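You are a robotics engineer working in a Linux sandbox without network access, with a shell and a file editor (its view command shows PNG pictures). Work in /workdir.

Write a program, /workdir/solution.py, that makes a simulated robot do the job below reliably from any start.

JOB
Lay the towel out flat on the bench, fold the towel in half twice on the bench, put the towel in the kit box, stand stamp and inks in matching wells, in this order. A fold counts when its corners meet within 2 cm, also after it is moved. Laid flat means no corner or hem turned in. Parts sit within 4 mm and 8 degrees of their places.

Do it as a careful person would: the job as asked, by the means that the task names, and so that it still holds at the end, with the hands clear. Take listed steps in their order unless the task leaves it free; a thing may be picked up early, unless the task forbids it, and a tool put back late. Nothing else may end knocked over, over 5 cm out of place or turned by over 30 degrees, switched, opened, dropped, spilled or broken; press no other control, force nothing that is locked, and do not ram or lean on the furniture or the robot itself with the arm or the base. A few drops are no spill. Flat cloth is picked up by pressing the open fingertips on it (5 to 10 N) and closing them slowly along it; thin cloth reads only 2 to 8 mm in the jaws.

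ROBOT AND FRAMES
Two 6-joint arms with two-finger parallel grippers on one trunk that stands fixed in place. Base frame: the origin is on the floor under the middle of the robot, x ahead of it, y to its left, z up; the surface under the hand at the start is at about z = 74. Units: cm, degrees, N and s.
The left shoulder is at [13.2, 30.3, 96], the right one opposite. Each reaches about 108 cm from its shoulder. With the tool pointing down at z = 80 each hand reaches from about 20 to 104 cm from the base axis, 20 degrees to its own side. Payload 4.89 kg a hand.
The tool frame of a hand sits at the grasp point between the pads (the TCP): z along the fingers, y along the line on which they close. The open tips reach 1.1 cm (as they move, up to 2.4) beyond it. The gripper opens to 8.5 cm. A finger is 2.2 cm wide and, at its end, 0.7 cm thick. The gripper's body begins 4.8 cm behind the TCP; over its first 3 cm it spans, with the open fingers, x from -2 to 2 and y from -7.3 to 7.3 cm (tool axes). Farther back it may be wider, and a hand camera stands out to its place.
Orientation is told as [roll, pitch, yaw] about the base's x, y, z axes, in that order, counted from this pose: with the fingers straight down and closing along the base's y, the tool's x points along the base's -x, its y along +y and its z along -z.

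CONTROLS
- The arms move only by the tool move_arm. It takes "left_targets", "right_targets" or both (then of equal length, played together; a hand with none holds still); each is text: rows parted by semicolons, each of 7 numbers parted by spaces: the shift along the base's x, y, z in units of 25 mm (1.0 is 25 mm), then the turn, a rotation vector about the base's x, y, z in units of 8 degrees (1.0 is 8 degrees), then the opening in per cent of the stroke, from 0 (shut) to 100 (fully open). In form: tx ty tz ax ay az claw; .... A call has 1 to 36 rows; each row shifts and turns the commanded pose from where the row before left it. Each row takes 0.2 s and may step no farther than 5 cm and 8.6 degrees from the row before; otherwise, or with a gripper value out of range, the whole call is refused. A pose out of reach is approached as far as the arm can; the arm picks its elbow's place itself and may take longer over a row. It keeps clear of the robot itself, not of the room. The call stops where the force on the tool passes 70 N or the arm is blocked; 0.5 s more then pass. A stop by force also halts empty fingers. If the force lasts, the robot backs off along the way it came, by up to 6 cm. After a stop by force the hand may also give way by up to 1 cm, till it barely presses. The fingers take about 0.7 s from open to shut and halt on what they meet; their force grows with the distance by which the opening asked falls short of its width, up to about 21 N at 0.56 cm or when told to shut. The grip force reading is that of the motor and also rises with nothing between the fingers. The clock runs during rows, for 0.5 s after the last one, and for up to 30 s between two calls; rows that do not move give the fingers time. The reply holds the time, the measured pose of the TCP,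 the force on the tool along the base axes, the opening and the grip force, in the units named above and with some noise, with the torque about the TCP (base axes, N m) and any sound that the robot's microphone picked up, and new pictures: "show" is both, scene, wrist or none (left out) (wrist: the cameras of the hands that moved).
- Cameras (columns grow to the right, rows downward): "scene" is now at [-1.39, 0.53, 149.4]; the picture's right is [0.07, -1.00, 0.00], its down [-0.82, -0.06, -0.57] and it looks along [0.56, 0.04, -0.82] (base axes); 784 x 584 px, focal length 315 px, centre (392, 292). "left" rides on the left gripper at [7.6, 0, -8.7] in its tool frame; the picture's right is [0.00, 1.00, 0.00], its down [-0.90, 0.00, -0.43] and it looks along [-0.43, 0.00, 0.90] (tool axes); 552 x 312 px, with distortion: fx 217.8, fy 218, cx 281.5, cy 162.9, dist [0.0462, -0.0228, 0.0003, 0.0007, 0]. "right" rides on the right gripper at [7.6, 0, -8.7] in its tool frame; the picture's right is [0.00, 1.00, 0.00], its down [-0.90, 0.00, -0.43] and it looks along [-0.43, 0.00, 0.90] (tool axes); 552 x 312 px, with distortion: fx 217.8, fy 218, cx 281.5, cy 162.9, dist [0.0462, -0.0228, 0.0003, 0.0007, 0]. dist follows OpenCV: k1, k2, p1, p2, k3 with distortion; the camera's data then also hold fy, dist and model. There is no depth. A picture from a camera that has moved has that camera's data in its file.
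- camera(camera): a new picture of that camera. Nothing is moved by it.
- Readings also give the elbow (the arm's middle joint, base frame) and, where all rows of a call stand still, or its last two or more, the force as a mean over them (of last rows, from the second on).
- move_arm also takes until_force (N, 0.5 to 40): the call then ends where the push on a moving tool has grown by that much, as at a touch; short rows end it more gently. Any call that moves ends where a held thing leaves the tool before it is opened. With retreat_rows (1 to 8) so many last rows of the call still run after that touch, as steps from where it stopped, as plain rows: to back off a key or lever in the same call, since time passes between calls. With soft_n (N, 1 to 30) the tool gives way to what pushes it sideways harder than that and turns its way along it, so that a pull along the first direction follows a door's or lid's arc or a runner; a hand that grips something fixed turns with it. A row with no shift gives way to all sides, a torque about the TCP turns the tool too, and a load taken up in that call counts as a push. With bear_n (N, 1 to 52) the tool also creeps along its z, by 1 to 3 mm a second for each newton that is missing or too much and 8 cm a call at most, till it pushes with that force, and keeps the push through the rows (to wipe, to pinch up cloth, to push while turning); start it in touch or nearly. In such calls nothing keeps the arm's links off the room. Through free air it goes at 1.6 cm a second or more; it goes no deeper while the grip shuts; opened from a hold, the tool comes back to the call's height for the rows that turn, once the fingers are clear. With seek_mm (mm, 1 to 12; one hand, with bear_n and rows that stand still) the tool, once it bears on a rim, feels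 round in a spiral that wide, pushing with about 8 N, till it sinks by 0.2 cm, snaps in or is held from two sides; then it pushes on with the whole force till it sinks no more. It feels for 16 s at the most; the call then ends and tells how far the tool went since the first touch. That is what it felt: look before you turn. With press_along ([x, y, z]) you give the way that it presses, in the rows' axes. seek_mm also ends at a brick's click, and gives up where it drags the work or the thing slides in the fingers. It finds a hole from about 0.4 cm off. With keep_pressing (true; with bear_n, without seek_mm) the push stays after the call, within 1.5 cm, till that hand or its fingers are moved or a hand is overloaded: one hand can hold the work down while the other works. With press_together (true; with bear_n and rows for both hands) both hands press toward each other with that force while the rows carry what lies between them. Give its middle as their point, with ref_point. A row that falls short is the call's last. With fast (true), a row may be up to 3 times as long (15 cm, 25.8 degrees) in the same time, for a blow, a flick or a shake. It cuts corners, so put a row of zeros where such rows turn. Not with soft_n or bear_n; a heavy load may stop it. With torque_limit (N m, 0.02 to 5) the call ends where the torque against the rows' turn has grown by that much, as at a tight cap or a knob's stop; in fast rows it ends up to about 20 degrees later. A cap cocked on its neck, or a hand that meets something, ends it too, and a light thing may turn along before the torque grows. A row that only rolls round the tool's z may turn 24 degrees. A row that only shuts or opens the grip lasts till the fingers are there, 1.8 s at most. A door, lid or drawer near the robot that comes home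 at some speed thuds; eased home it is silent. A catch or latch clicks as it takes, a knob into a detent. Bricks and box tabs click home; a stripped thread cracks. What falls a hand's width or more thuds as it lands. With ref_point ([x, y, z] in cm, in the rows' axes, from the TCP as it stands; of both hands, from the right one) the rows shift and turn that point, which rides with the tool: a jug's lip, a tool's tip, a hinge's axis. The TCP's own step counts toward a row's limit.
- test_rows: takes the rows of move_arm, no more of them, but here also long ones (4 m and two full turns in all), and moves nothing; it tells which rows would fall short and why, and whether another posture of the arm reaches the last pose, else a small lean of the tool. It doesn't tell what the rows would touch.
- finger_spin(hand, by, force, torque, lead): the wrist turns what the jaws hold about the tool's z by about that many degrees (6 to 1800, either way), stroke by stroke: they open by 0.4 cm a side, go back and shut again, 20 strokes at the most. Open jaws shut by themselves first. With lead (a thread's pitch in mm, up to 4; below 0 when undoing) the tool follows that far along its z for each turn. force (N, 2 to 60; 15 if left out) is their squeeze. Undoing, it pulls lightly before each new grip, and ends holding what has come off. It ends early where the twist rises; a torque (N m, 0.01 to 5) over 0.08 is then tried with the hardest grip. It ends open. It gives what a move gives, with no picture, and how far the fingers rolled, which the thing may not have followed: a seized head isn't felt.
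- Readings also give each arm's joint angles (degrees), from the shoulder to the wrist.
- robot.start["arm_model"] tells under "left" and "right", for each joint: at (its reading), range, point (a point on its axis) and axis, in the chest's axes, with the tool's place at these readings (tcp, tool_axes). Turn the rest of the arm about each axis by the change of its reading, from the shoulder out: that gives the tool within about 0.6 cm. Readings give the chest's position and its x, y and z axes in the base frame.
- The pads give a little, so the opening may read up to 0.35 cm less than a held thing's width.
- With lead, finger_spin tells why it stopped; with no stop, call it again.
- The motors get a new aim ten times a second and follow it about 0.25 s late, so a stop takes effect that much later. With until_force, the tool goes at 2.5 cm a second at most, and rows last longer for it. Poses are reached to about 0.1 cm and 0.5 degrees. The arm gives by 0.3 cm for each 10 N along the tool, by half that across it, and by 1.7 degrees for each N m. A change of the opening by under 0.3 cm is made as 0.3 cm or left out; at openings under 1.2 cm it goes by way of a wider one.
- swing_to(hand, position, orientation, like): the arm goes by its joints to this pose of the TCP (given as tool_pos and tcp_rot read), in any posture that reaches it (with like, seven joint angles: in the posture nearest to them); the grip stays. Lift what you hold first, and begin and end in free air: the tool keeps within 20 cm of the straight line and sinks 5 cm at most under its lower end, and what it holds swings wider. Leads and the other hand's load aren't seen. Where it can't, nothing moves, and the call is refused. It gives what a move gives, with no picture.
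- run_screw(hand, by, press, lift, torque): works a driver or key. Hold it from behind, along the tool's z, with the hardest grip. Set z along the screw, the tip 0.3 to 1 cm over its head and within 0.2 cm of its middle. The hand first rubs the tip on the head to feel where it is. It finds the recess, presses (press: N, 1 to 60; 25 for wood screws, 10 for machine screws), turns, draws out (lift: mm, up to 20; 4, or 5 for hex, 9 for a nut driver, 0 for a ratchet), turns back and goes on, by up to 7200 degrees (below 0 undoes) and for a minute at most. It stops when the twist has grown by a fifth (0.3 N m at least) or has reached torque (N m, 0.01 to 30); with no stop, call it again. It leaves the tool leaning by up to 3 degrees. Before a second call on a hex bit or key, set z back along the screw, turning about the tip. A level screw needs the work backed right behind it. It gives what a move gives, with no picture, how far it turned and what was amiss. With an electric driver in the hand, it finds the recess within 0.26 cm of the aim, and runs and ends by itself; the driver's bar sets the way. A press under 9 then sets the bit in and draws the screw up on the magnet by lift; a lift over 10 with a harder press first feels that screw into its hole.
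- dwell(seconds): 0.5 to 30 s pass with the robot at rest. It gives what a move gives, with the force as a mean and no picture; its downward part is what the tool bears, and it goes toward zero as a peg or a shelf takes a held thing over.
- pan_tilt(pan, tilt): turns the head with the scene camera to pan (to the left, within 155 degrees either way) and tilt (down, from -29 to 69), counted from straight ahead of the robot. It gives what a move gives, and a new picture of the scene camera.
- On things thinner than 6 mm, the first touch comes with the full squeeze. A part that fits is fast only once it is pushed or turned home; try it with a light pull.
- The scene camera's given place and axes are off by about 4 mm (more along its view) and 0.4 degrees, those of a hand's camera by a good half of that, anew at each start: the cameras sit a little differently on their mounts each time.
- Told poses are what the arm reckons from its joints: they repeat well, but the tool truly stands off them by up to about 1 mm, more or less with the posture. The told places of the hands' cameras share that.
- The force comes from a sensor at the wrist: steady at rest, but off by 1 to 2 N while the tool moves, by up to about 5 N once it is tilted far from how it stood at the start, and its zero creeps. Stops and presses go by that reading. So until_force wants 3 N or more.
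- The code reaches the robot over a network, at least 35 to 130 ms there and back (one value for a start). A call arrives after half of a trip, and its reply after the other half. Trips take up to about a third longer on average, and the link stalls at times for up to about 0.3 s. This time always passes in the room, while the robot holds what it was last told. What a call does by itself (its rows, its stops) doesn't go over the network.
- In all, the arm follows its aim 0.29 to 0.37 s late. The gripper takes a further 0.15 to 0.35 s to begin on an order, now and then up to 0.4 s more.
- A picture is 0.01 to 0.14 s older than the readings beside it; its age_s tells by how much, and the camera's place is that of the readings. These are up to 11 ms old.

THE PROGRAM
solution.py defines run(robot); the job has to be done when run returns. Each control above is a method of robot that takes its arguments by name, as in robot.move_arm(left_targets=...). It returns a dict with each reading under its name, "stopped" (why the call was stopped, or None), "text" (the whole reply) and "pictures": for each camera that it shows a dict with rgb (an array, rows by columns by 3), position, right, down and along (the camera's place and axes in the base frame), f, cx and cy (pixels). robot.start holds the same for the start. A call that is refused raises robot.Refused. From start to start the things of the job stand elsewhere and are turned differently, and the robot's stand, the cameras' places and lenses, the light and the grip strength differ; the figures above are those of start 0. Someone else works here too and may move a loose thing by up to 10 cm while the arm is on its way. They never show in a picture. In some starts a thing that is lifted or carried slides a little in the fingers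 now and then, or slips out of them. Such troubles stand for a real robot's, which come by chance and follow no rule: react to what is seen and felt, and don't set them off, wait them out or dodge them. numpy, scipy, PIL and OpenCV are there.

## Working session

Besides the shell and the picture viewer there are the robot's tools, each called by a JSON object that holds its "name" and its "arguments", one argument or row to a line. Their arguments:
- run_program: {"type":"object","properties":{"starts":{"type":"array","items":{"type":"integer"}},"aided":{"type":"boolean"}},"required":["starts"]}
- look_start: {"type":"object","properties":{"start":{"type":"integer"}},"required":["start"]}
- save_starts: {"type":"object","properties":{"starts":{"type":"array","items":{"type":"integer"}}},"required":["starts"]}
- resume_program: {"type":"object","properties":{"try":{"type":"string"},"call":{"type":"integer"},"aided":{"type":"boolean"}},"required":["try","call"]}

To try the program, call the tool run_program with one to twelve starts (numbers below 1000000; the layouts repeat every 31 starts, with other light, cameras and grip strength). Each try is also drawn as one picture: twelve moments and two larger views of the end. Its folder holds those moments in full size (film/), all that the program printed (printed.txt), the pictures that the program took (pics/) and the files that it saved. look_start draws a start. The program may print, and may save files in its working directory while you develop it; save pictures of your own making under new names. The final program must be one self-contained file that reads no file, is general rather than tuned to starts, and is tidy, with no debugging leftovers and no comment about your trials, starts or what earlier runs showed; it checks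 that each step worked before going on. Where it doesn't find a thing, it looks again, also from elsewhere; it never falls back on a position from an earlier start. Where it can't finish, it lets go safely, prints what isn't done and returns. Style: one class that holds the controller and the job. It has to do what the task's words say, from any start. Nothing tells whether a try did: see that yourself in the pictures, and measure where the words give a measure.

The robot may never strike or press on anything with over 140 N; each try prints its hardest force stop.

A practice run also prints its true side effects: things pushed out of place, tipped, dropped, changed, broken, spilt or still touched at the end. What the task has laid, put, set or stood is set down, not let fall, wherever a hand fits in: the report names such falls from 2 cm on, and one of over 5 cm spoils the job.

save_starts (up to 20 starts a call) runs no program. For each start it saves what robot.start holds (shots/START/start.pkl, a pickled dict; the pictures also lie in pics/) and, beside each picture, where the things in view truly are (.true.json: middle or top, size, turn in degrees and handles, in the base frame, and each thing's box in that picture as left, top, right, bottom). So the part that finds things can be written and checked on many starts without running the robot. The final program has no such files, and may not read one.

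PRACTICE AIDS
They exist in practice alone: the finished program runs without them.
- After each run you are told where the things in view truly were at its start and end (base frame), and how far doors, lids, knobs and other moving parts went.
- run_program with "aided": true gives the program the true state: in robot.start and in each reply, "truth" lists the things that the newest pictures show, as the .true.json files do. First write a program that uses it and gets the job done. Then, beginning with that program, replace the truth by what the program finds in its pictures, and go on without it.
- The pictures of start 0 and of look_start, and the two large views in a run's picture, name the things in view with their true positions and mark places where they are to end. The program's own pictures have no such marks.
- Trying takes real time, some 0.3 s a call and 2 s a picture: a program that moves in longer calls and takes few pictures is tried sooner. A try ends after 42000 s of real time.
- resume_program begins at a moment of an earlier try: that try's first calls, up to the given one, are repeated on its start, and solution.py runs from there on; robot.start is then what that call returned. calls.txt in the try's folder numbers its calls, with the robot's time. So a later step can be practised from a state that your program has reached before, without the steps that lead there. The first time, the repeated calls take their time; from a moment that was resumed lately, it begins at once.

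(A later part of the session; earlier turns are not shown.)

View /workdir/tmp/a.png

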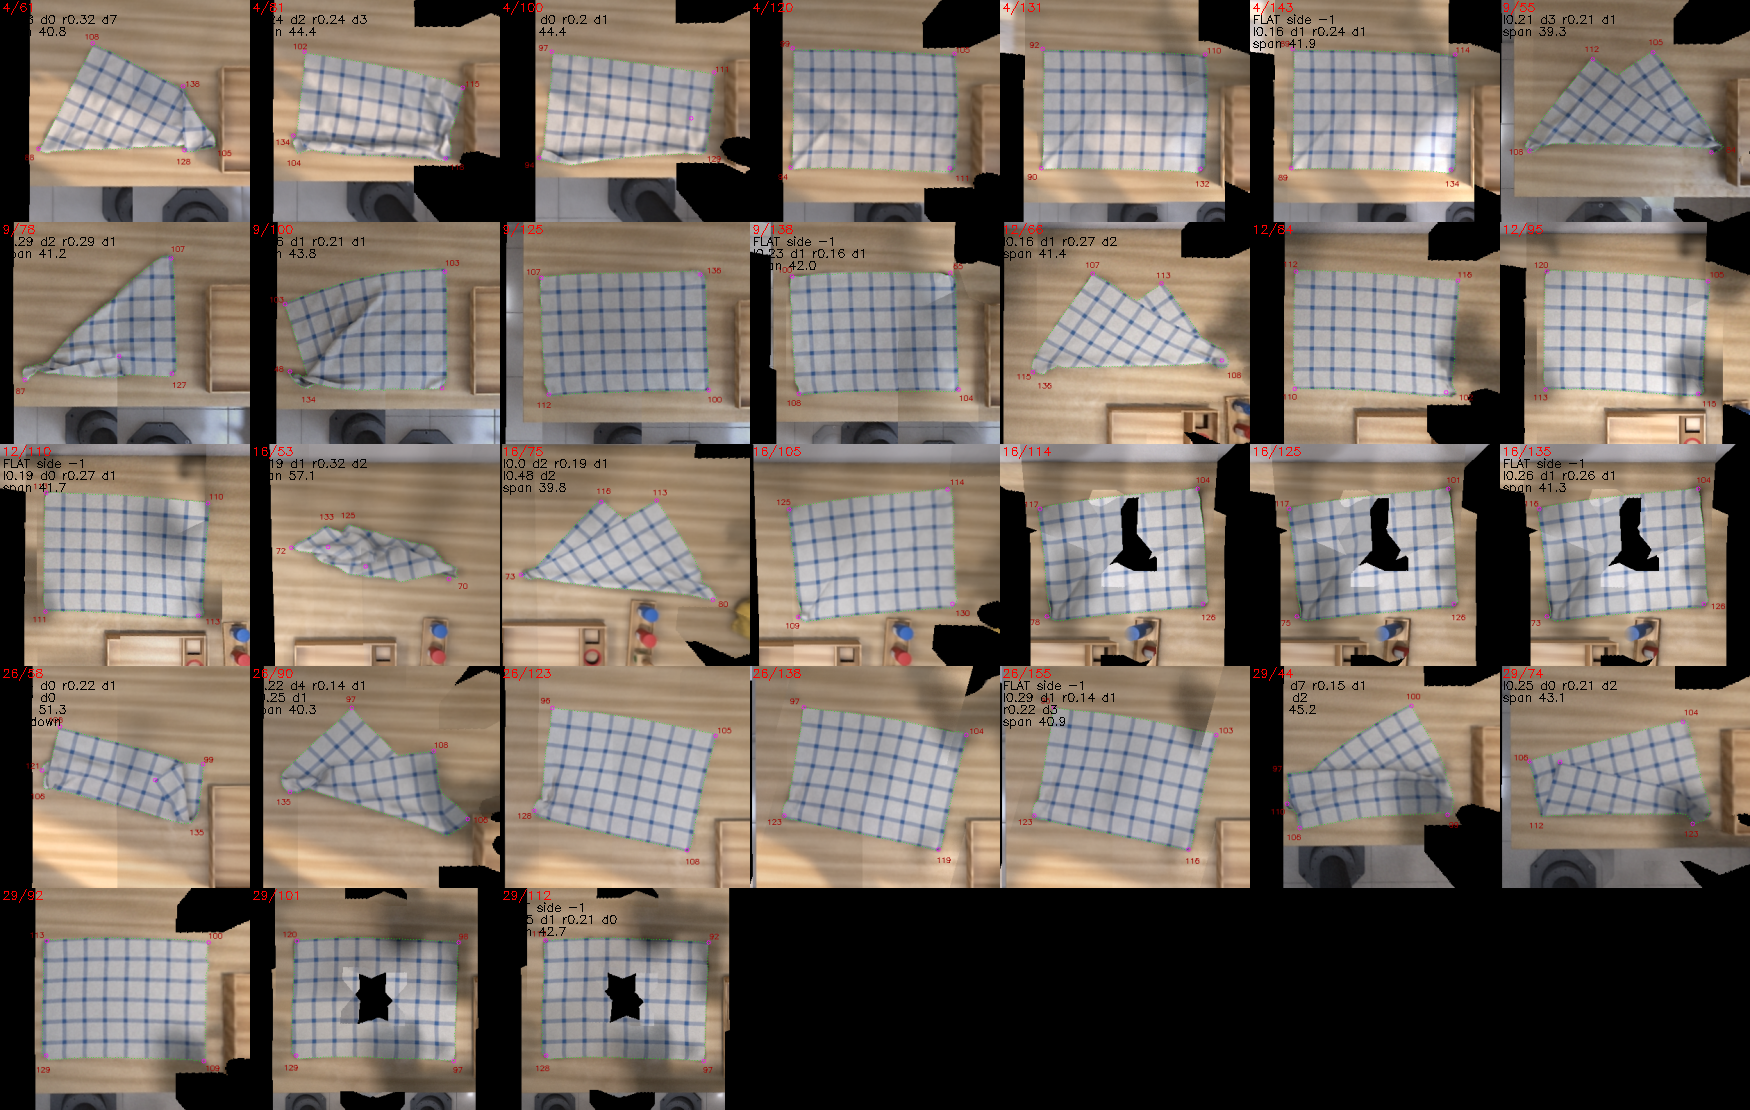

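```bash
cd /workdir && cat tmp/src_035/55_smooth.py | sed -n 1,140p | grep -v "^$" | awk '/def (smooth|sweep|iron|plan_sweep|pin)/{p=1} /def (well_placed|flaws_of|slide|pressings|hover)/{p=0} p' | cut -c1-150; for r in 030 031 034 035; do echo $r $(grep -m1 -h "FLAT" runs/${r}_*/log.txt | awk '{print $4}' | sort -n | tr '\n' ' ') of $(ls -d runs/${r}_* | wc -l); done; rm tmp/a.png; python3 dev/seq.py $(cd runs; ls -d 035_* 036_* 037_* | sed 's/$/:75:175/' | head -4) $(cd runs; ls -d 036_* 037_*)
```

```text
030 FLAT',j.n,round(j.state['time'])) FLAT',j.n,round(j.state['time'])) 223 287 305 316 344 370 of 8
031 FLAT',j.n,round(j.state['time'])) 169 187 269 308 311 652 669 of 8
034 FLAT',j.n,round(j.state['time'])) FLAT',j.n,round(j.state['time'])) FLAT',j.n,round(j.state['time'])) FLAT',j.n,round(j.state['time'])) 122 165 347 379 652 675 1048 1054 of 12
035 of 6cat: tmp/src_035/55_smooth.py: No such file or directory
```

View /workdir/tmp/a.png

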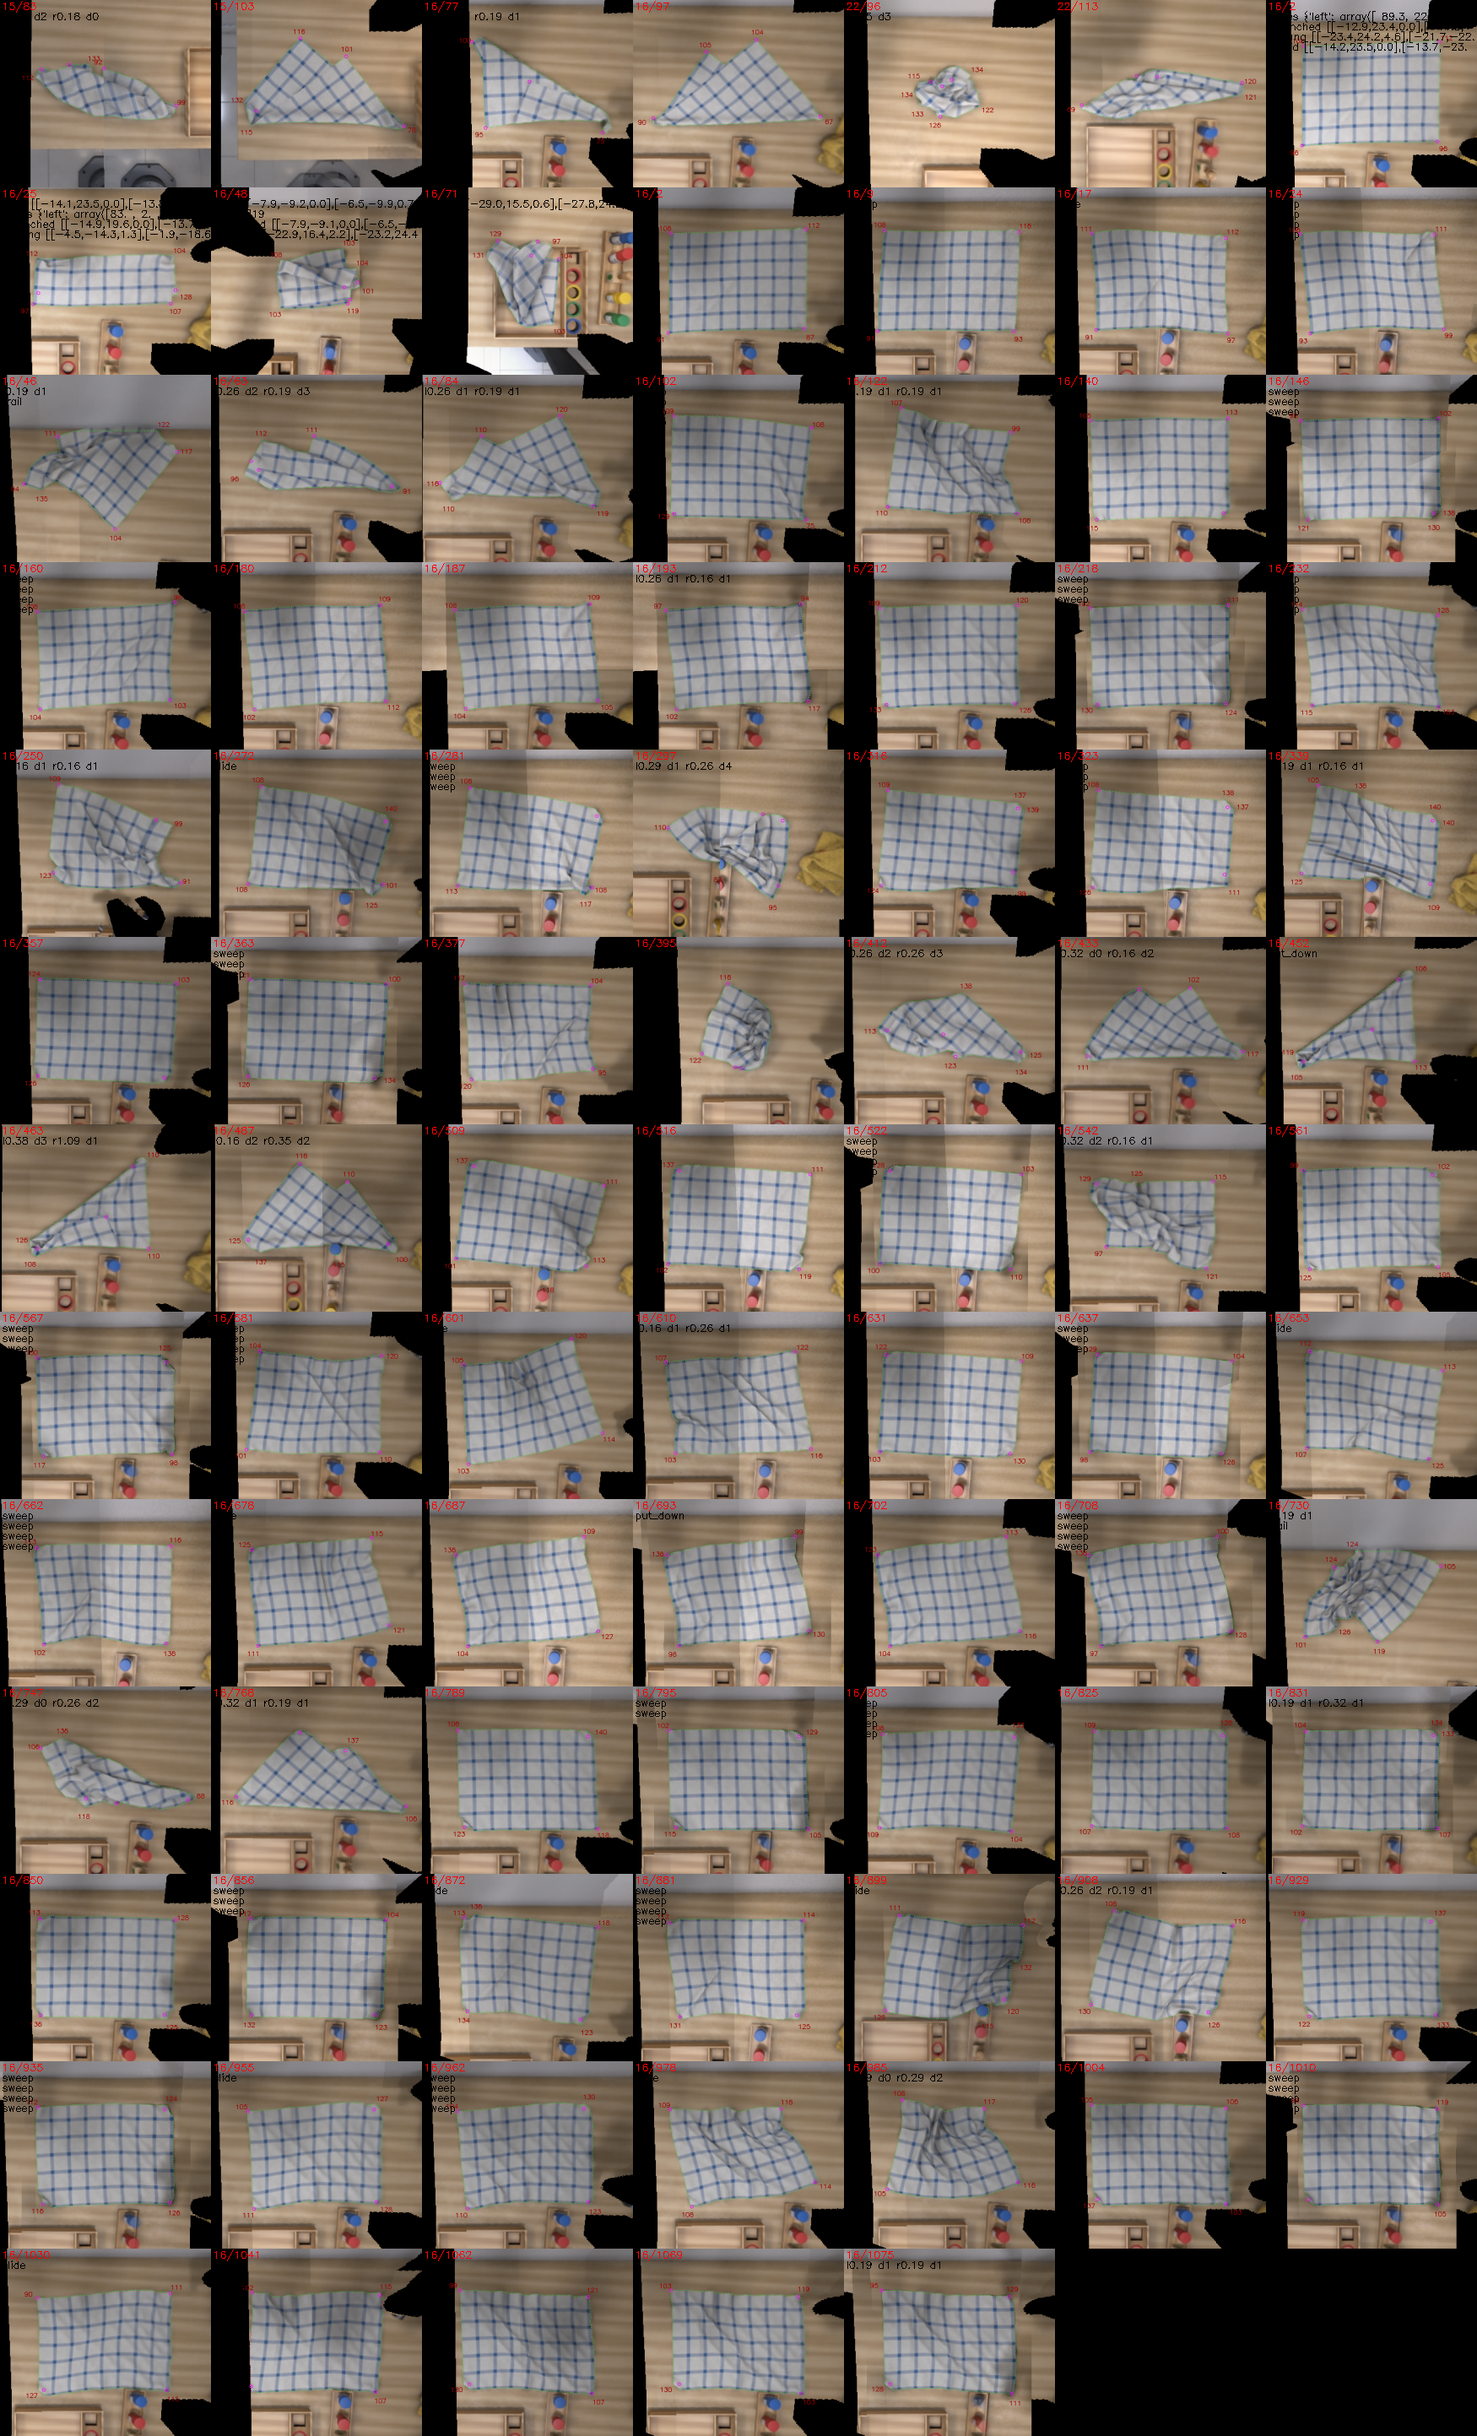

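```bash
cd /workdir && cat > dev/sc.py <<'E'
# effect of scoops on the nearest true corner: sc.py RUNPREFIX [least]
import sys,glob,re; sys.path.insert(0,'dev'); from t5 import *
least=float(sys.argv[2]) if len(sys.argv)>2 else 1.3
for run in sorted(glob.glob('runs/'+sys.argv[1]+'*'),key=lambda r:int(r.split('start')[1])):
    R={r[0]:r for r in recs(run)}
    for l in open(run+'/log.txt'):
        if not l.startswith('>> SCOOP'): continue
        a,b=map(int,l.split()[2:4])
        for h,x,y,hd,size in re.findall(r'([lr]) \[([-\d.]+),([-\d.]+)\] (-?\d+) ([\d.]+)',l):
            p=np.array([float(x),float(y)]); o=np.array([np.cos(np.radians(int(hd))),np.sin(np.radians(int(hd)))]); K=lambda n:np.array(R[n][3]['towel']['own_corners'])
            for i in np.flatnonzero(np.linalg.norm(K(a)[:,:2]-p,axis=1)<6):
                f=lambda n:((p-K(n)[i,:2])@o,(K(n)[i,:2]-p)@[-o[1],o[0]],K(n)[i,2]-74.1)
                if max(f(a)[0],f(b)[0])>least: print(run[14:],a,h,size,' '.join('%.1f,%.1f,%.1f'%f(n) for n in [a,*range(a+3,b+1)]))
E
python3 dev/sc.py 039
```

```text
0 46 l 2.4 1.0,0.4,0.0 1.4,0.2,0.0
0 67 l 1.1 4.0,0.3,0.0 4.0,0.3,0.0 4.0,0.3,0.0
0 99 l 2.4 2.0,-0.5,0.9 2.0,-0.5,0.9
0 99 r 2.4 4.6,2.3,2.0 3.3,2.2,1.9
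0 110 l 1.5 2.0,-0.3,0.9 2.0,-0.4,0.9 2.0,-0.4,0.9 2.0,-0.4,0.9
0 115 r 2.0 1.8,-1.1,0.0 1.8,-1.1,0.0 1.8,-1.1,0.0 1.8,-1.1,0.0
0 120 r 2.2 3.3,0.9,1.9 3.2,1.0,1.9 2.7,0.9,2.0 1.9,0.7,2.0
0 160 l 2.4 1.8,0.3,0.2 1.8,0.2,0.0
1 168 r 2.0 2.0,3.8,1.1 2.0,3.8,1.1 2.0,3.8,1.1 2.0,3.8,1.1
1 179 l 1.1 3.3,4.0,0.0 3.3,4.0,0.0 3.3,4.0,0.0 3.3,4.0,0.0 3.3,4.0,0.0
3 177 r 2.4 1.7,0.6,0.9 1.4,0.6,0.7
3 186 r 1.8 1.7,0.3,1.4 1.5,0.3,1.3 1.5,0.3,1.3 1.6,0.4,1.3
4 120 r 2.4 2.1,-0.6,0.8 2.1,-0.6,0.8
4 131 r 1.0 1.6,-0.5,0.8 1.5,-0.5,0.8 1.2,-0.5,0.9
12 84 r 2.4 1.9,-0.5,2.0 1.3,-0.3,1.4
17 48 r 2.4 1.7,-1.2,0.1 1.2,-1.3,0.0
17 61 r 1.4 2.3,-0.7,0.0 2.3,-0.5,0.0 2.3,-0.5,0.0 2.1,-0.5,0.0
17 88 r 1.3 2.1,-0.7,0.0 2.2,-0.6,0.0 2.2,-0.6,0.0 2.1,-0.7,0.0
17 110 r 1.1 2.0,-0.9,0.0 1.9,-0.7,0.0 1.9,-0.7,0.0 1.9,-0.7,0.0
17 115 l 1.1 2.6,0.1,1.9 -0.4,0.8,1.4 -0.4,0.8,1.4 -0.4,0.8,1.4
17 131 r 1.2 2.1,-0.8,0.0 2.1,-0.8,0.0 2.2,-0.9,0.0
22 118 l 2.4 4.1,0.6,1.9 2.5,1.3,0.3
22 180 r 2.4 3.3,-0.4,1.8 2.2,-0.6,1.1
22 189 r 1.8 1.9,-0.9,1.1 1.9,-0.9,1.1 1.0,-0.7,0.9 0.7,-0.7,0.9
```

```bash
cd /workdir && cat > dev/cz.py <<'E'
# close views of true corners in hand pictures: cz.py run:call ...  (each: all camera calls within the 5 calls before)
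import sys; sys.path.insert(0,'dev')
from off import *
T=[]
for spec in sys.argv[1:]:
    run,n,hand=spec.split(':'); n=int(n)
    R=recs('/workdir/runs/'+run)
    for r in R:
        if r[1]=='camera' and n-2<r[0]<=n:
            j,p=replay(run,r[0])
            if j.file.split('_')[-1][0]!=hand: continue
            K=np.array(j.truth['towel']['own_corners']); k=K[np.linalg.norm(K[:,:2]-p.position[:2],axis=1).argmin()]
            u,v=j.project(p,k); s=218/np.linalg.norm(k-p.position); z=22/s
            M=np.float32([[z,0,125-z*u],[0,z,125-z*v]]); im=cv2.warpAffine(np.clip(p.rgb,0,255),M,(250,250),flags=cv2.INTER_CUBIC)
            im=np.clip((im-im.mean())*1.8+150,0,255).astype(np.uint8)[...,::-1].copy()
            cv2.circle(im,(125,125),2,(255,0,255)); cv2.putText(im,f'{run[9:]}/{r[0]} z{k[2]-74.1:.1f}',(3,12),0,.45,(0,0,255)); T.append(im)
sheet(T,7)
E
for s in 0 4 9 12 16 22 26 29 17 3; do grep "close_up\b.* right" runs/039_start$s/log.txt | tail -1 | awk -v s=$s '{printf "039_start%s:%s:l 039_start%s:%s:r ",s,$1,s,$1}'; done > tmp/l; rm tmp/a.png; python3 dev/cz.py $(cat tmp/l)
```

```text
(no output)
```

View /workdir/tmp/a.png

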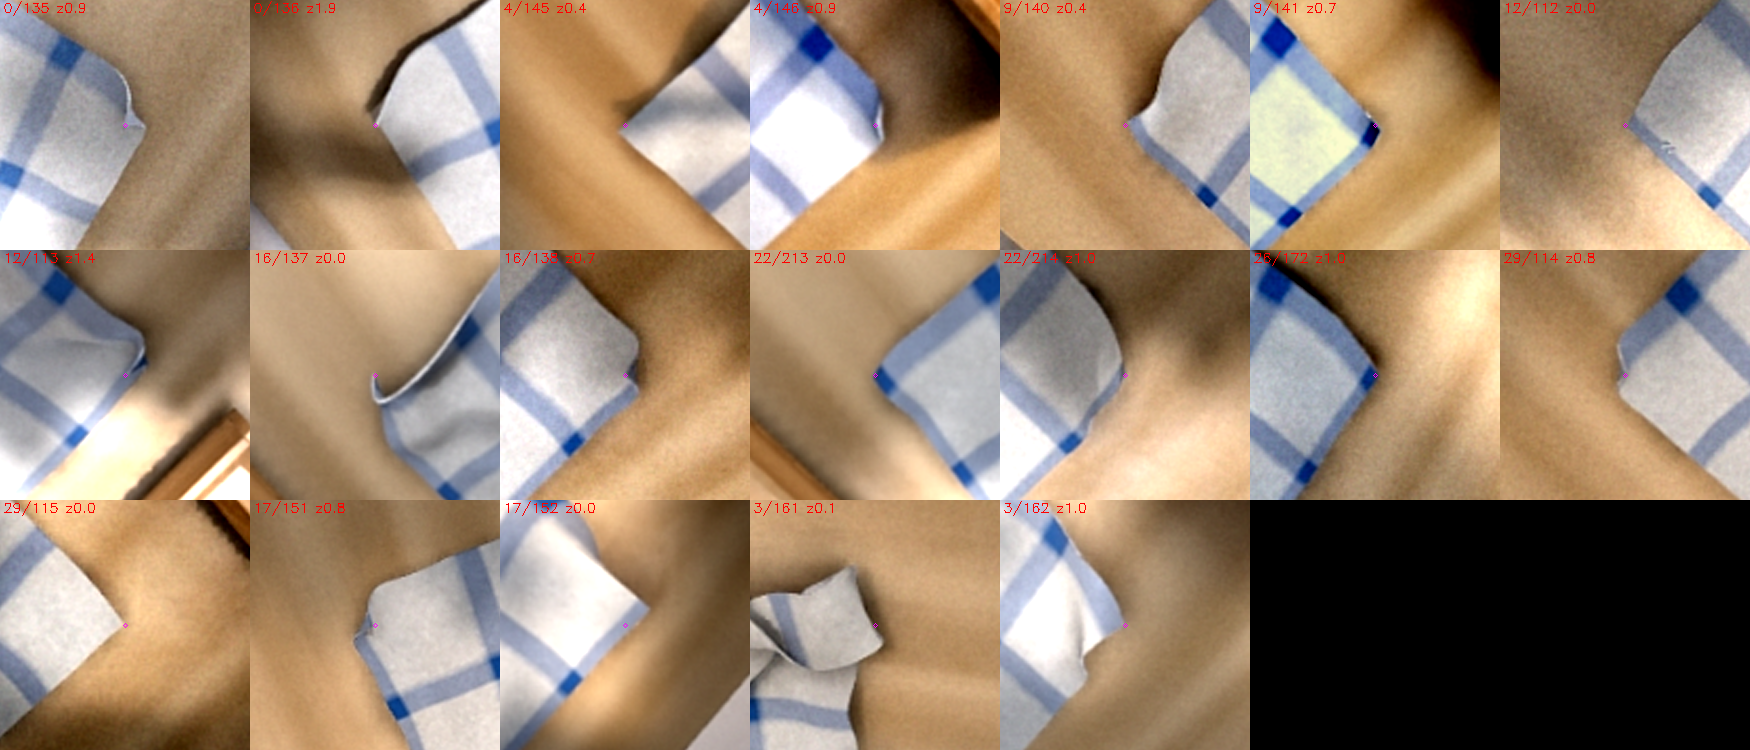

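```bash
cd /workdir && cat > tmp/c.py <<'E'
import glob,re,collections
S=collections.defaultdict(lambda:[0,0]); ex=[]
for f in sorted(glob.glob('runs/03*/log.txt')):
    L=open(f).read().split('\n'); W={}
    for l in L:
        if l.startswith('>> pinch'):
            for h,w,v in re.findall(r'([lr]) w ([\d.]+) c\d \[([^\]]*)\]',l): W[h]=[float(w),False,v]
        elif re.match(r'\d+ t',l) and re.search('/(carry|tauten) ',l):
            for h,w in re.findall(r' ([lr])\[[^\]]*\] F\[[^\]]*\] w([\d.]+)',l):
                if h in W:
                    k=min(W[h][0],.23)
                    if not W[h][1]: S[k][0]+=1; W[h][1]=True
                    if float(w)<.07: S[k][1]+=1; ex.append((f[5:-8],l.split()[0],l.split()[3].split('/')[-1],W[h][0],W[h][2])); del W[h]
        elif 'set_jaws' in l:
            for h in re.findall(r' ([lr])\[',l): W.pop(h,None)
print(sorted(S.items())); print(*ex,sep='\n')
E
python3 tmp/c.py
```

```text
[(0.12, [1, 1]), (0.13, [2, 2]), (0.14, [2, 0]), (0.15, [2, 0]), (0.16, [110, 6]), (0.17, [32, 3]), (0.18, [12, 0]), (0.19, [99, 2]), (0.2, [108, 3]), (0.21, [71, 1]), (0.22, [20, 0]), (0.23, [529, 1])]
('031_start2', '89', 'carry', 0.12, '-0.  -1.1 -0.3')
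('031_start2', '155', 'carry', 0.16, ' 0.  -1.  -0.4')
('031_start22', '208', 'carry', 0.2, '-4.1 12.7 -0.9')
('031_start22', '300', 'carry', 0.17, '-0.  -0.3  0. ')
('034_start0', '156', 'tauten', 0.2, ' 0.7 -0.7 -1.2')
('034_start0', '333', 'tauten', 0.2, ' 0.2 -0.  -1. ')
('034_start16', '292', 'carry', 0.19, ' 0.  -1.1 -0.2')
('034_start17', '47', 'carry', 0.16, '-0.4 -2.3 -1.2')
('034_start22', '143', 'carry', 0.17, '-2.4  2.  -1.4')
('034_start3', '97', 'carry', 0.17, '-0.1 -0.1  0.2')
('034_start4', '135', 'tauten', 0.16, ' 0.  -0.1  0.1')
('034_start7', '144', 'carry', 0.16, '-0.1 -0.   0.2')
('034_start9', '380', 'carry', 0.21, '-0.   0.2  0.1')
('035_start16', '52', 'carry', 0.19, '-2.6  5.9 -1.4')
('035_start22', '89', 'carry', 0.25, ' 0.1  0.2 -0.1')
('038_start17', '86', 'carry', 0.13, ' 0.4  0.1 -1.1')
('038_start17', '149', 'carry', 0.13, ' 0.6  0.3 -0.9')
('038_start9', '280', 'tauten', 0.16, '-0.  -0.3  0.2')
('039_start16', '41', 'carry', 0.16, '-0.  -0.   0.1')
```

```bash
cd /workdir && cp -r src tmp/src_039 && cat > tmp/e.py <<'E'
import sys; sys.path.insert(0,'dev'); from ed import *
H,A,S,V,T,O,M,F='00_head.py','10_arm.py','20_see.py','30_survey.py','40_towel_see.py','50_towel_hold.py','55_smooth.py','60_fold.py'
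sub(H,"BITES = (2.6, 4.0, 3.3, 5.0) ","BITES = (2.6, 3.0, 3.8, 4.8) ")
sub(H,"CURLED_BITE = 3.3               # the least, for a corner that curls up from being held\n","")
sub(H,"DOUBLED = 0.225 ","FIRM = 0.135                    # jaws narrower than this hold cloth by its very edge\nDOUBLED = 0.225 ")
sub(H,"SCOOP_ROWS = (3, 2, 1, 2, 3, 2, 2, 1, 2)","KINK = 1.5                      # length of the tip that a pinch may fold over\nSCOOP_ROWS = (3, 2, 1, 2, 2, 3, 2, 1, 2)")
sub(O,'''        if self.was_laid(tip):
            bite = max(bite, CURLED_BITE)
''','')
sub(O,"def take(self, grips, bites=BITES, firm=0.155):","def take(self, grips, bites=BITES):")
sub(O,'''grips.items()
                    if self.width(hand) > (firm if bite == bites[0] else 0.115)}''','''grips.items() if self.width(hand) > FIRM}''')
sub(O,"min(grips, key=cost)}, BITES[1:])","min(grips, key=cost)}, (3.4, 4.2, 5.4))")
sub(O,'''        towel is turned over.  Each pinch leaves a kink, so the same two corners serve for that.
''','''        towel is turned over.
''')
sub(O,"areas, repeats, tolerance = [], 0, 1.1","areas, tolerance = [], 1.1")
sub(O,"self.best_pair(shape, repeats)","self.best_pair(shape)")
sub(O,'''                    repeats = (repeats + 1) * all(self.was_laid(grip.tip) for grip in grips.values())
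''','')
sub(O,'''    def best_pair(self, shape, repeats):
        """Grips on the two most promising tips; those just laid, till they have had their turns."""
        options, wide_open = [], shape.area > 0.75 * TOWEL_LONG * TOWEL_SHORT
        staleness = -1.0 if wide_open and repeats < 1 + self.lies_open(shape) else 1.5
''','''    def best_pair(self, shape):
        """Grips on the two most promising tips, and rather not on those that were just laid."""
        options, wide_open = [], shape.area > 0.65 * TOWEL_LONG * TOWEL_SHORT
''')
sub(O,'''                doubt = self.doubt(shape, *ends) + staleness * all(map(self.was_laid, ends))
''','''                nearness = (shape.centre - (first + second) / 2) @ self.site.ahead
                doubt = self.doubt(shape, *ends) + wide_open * nearness / 20
                doubt += 1.5 * all(map(self.was_laid, ends))
''')
sub(O,'{"left": left, "right": right}, wide_open)','{"left": left, "right": right}, NEAR)')
sub(O,'''def plan_pair(self, tips, turn_over):
        """Grips on the two ends of what may be a hem, to lay it near or turn it over; or None."""''','''def plan_pair(self, tips, way):
        """Grips on the two ends of what may be a hem, to lay it near or far; or None."""''')
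sub(O,"way=-side if turn_over else NEAR,","way=way,")
sub(O,'''        tail = np.linspace(*(self.on_site(-hem.way * PAD_SHORT, end) for end in (-PAD_LONG, PAD_LONG)))
        reserve = np.clip(np.minimum(self.clearance(tail) - 2.5, self.on_bench(tail)).min(), 0, 6.5)
        hung = abreast(-hem.way * (PAD_SHORT + reserve), drop + 1.5, span)
''','''        hung = abreast(PAD_SHORT + 6.5, drop + 1.5, span)
''')
sub(O,"self.on_site(hem.way * (drop - PAD_SHORT), SIDE","self.on_site(PAD_SHORT - drop, SIDE")
sub(O,"out = hem.way * self.toward(self.site.angle + hem.way * SIDE[hand] * grip.slant)","out = -self.toward(self.site.angle - SIDE[hand] * grip.slant)")
sub(M,"all(self.plan_pair(pair, True) for pair in self.corners_of(shape).values()))","all(self.plan_pair(pair, -side) for side, pair in self.corners_of(shape).items()))")
sub(F,"self.plan_pair(corners[side], True)","self.plan_pair(corners[side], -side)")
sub(M,'''        shares = np.linspace(1, 0, passes or 2 * min(round(1.6 + 0.77 * largest), 4))
        for some in shares.reshape(-1, 2):
            self.play({hand: np.vstack([self.scoop_path(ends[hand], flaw, share, layers) for share in some])
                       for hand, flaw in flaws.items()}, 2 * SCOOP_ROWS)
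''','''        wide = passes or (largest > KINK + 0.3) * 2 * min(round(0.7 + 0.7 * largest), 4)
        for most, count in ((np.inf, wide), (KINK, 4)):
            for shares in np.linspace(1, 0, count).reshape(-1, 2):
                self.play({hand: np.vstack([self.scoop_path(ends[hand], flaw.out, min(flaw.size + 0.2, most),
                                                            share, layers) for share in shares])
                           for hand, flaw in flaws.items()}, 2 * SCOOP_ROWS)
''')
method(M,'scoop_path','''
    def scoop_path(self, end, out, flap, share, layers):
        """One pass: down behind a flap's edge, a little way on, up with it, over, and down on it.

        The finger never drags under load, which would stretch the cloth or shift the towel.
        """
        low, edge = LAYER * layers + 0.15, flap - 0.4 + 1.2 * share * flap
        backs = [edge + 0.9] * 3 + [edge, edge - 0.45 * flap, 0.6 * flap - 0.5] + [0.5 * flap - 0.8] * 3
        heights = [flap + 1.2, low, low, low, low + 0.55 * flap - 0.15, low + 0.3 * flap, 0, 0, flap + 1.2]
        return [self.shifted(end, -max(back, 0) * out, end[2] + height)
                for back, height in zip(np.minimum.accumulate(backs), heights)]
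''')
sub('tmp/fake.py',"j.spread(j.best_pair(j.shape,0)); j.spread(j.best_pair(j.shape,0));","j.spread(j.best_pair(j.shape));")
sub('tmp/fake.py',"return st(shape,tip,within) if within==4 else tip","return st(shape,tip,within if within==4 else 20)")
s=open('dev/x.py').read()+'''
_go=Dev.grips_on
Dev.grips_on=lambda self,hand,tip,bite:_go(self,hand,tip,max(bite,3.3) if self.phase=='f1' and hand=='right' else bite)
'''
open('dev/x.py','w').write(s)
E
python3 tmp/e.py && dev/build.sh dev/harness.py dev/gaps.py dev/x.py && python3 dev/lint.py | tail -4 && python3 tmp/fake.py 26 | tail -3
cat > tmp/c.py <<'E'
import sys; sys.path.insert(0,'dev')
from off import *
T=[]
for s in (4,9,12,16,26,29):
    run=f'039_start{s}'; n=[r[0] for r in recs('runs/'+run) if r[1]=='camera'][-1]
    j,p=replay(run,n); K=np.array(j.truth['towel']['own_corners']); k=max(K[K[:,2]<80],key=lambda k:k[1])
    sh=j.silhouette([p],k[:2],9,.07); t=j.same_tip(sh,SimpleNamespace(point=k[:2],out=j.toward(45),hem=None),6.)
    print(s,t.point-k[:2],k[2]-74.1,k[:2]-j.pose('left')[:2]); im=np.clip(p.rgb,0,255).astype(np.uint8)[...,::-1].copy()
    for q in j.project(p,np.c_[sh.outline,np.full(len(sh.outline),74.2)])[::3]: cv2.circle(im,tuple(q.astype(int)),0,(0,255,0))
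    T.append(im)
sheet(T,3)
E
rm tmp/a.png; python3 tmp/c.py
```

```text
unused fold_crosswise
unused box_towel
unused KitJob
1833 lines; 55 long
26 [77. 26.] -15.0 804 3.9 [[-1, 24, 0, -10.6], (-144, -16), (-158, -25), [1, -6, 22, 16.2], 'hangs over', (-174, -28), (158, -25), [-1, 24, 24, -16.9], 'hangs over'] True
4 [-0.3 -0.4] 0.0 [15.3  2.3]
9 [ 0.6 -0. ] 0.30000000000001137 [15.7  2.1]
12 [ 0.4 -0.5] 0.9000000000000057 [16.5 -0. ]
16 [ 0.5 -0.3] 1.1000000000000085 [13.2  4.1]
26 [0.5 0.1] 0.4000000000000057 [14.9  0. ]
29 [0.5 0.1] 1.1000000000000085 [15.7  2.4]
```

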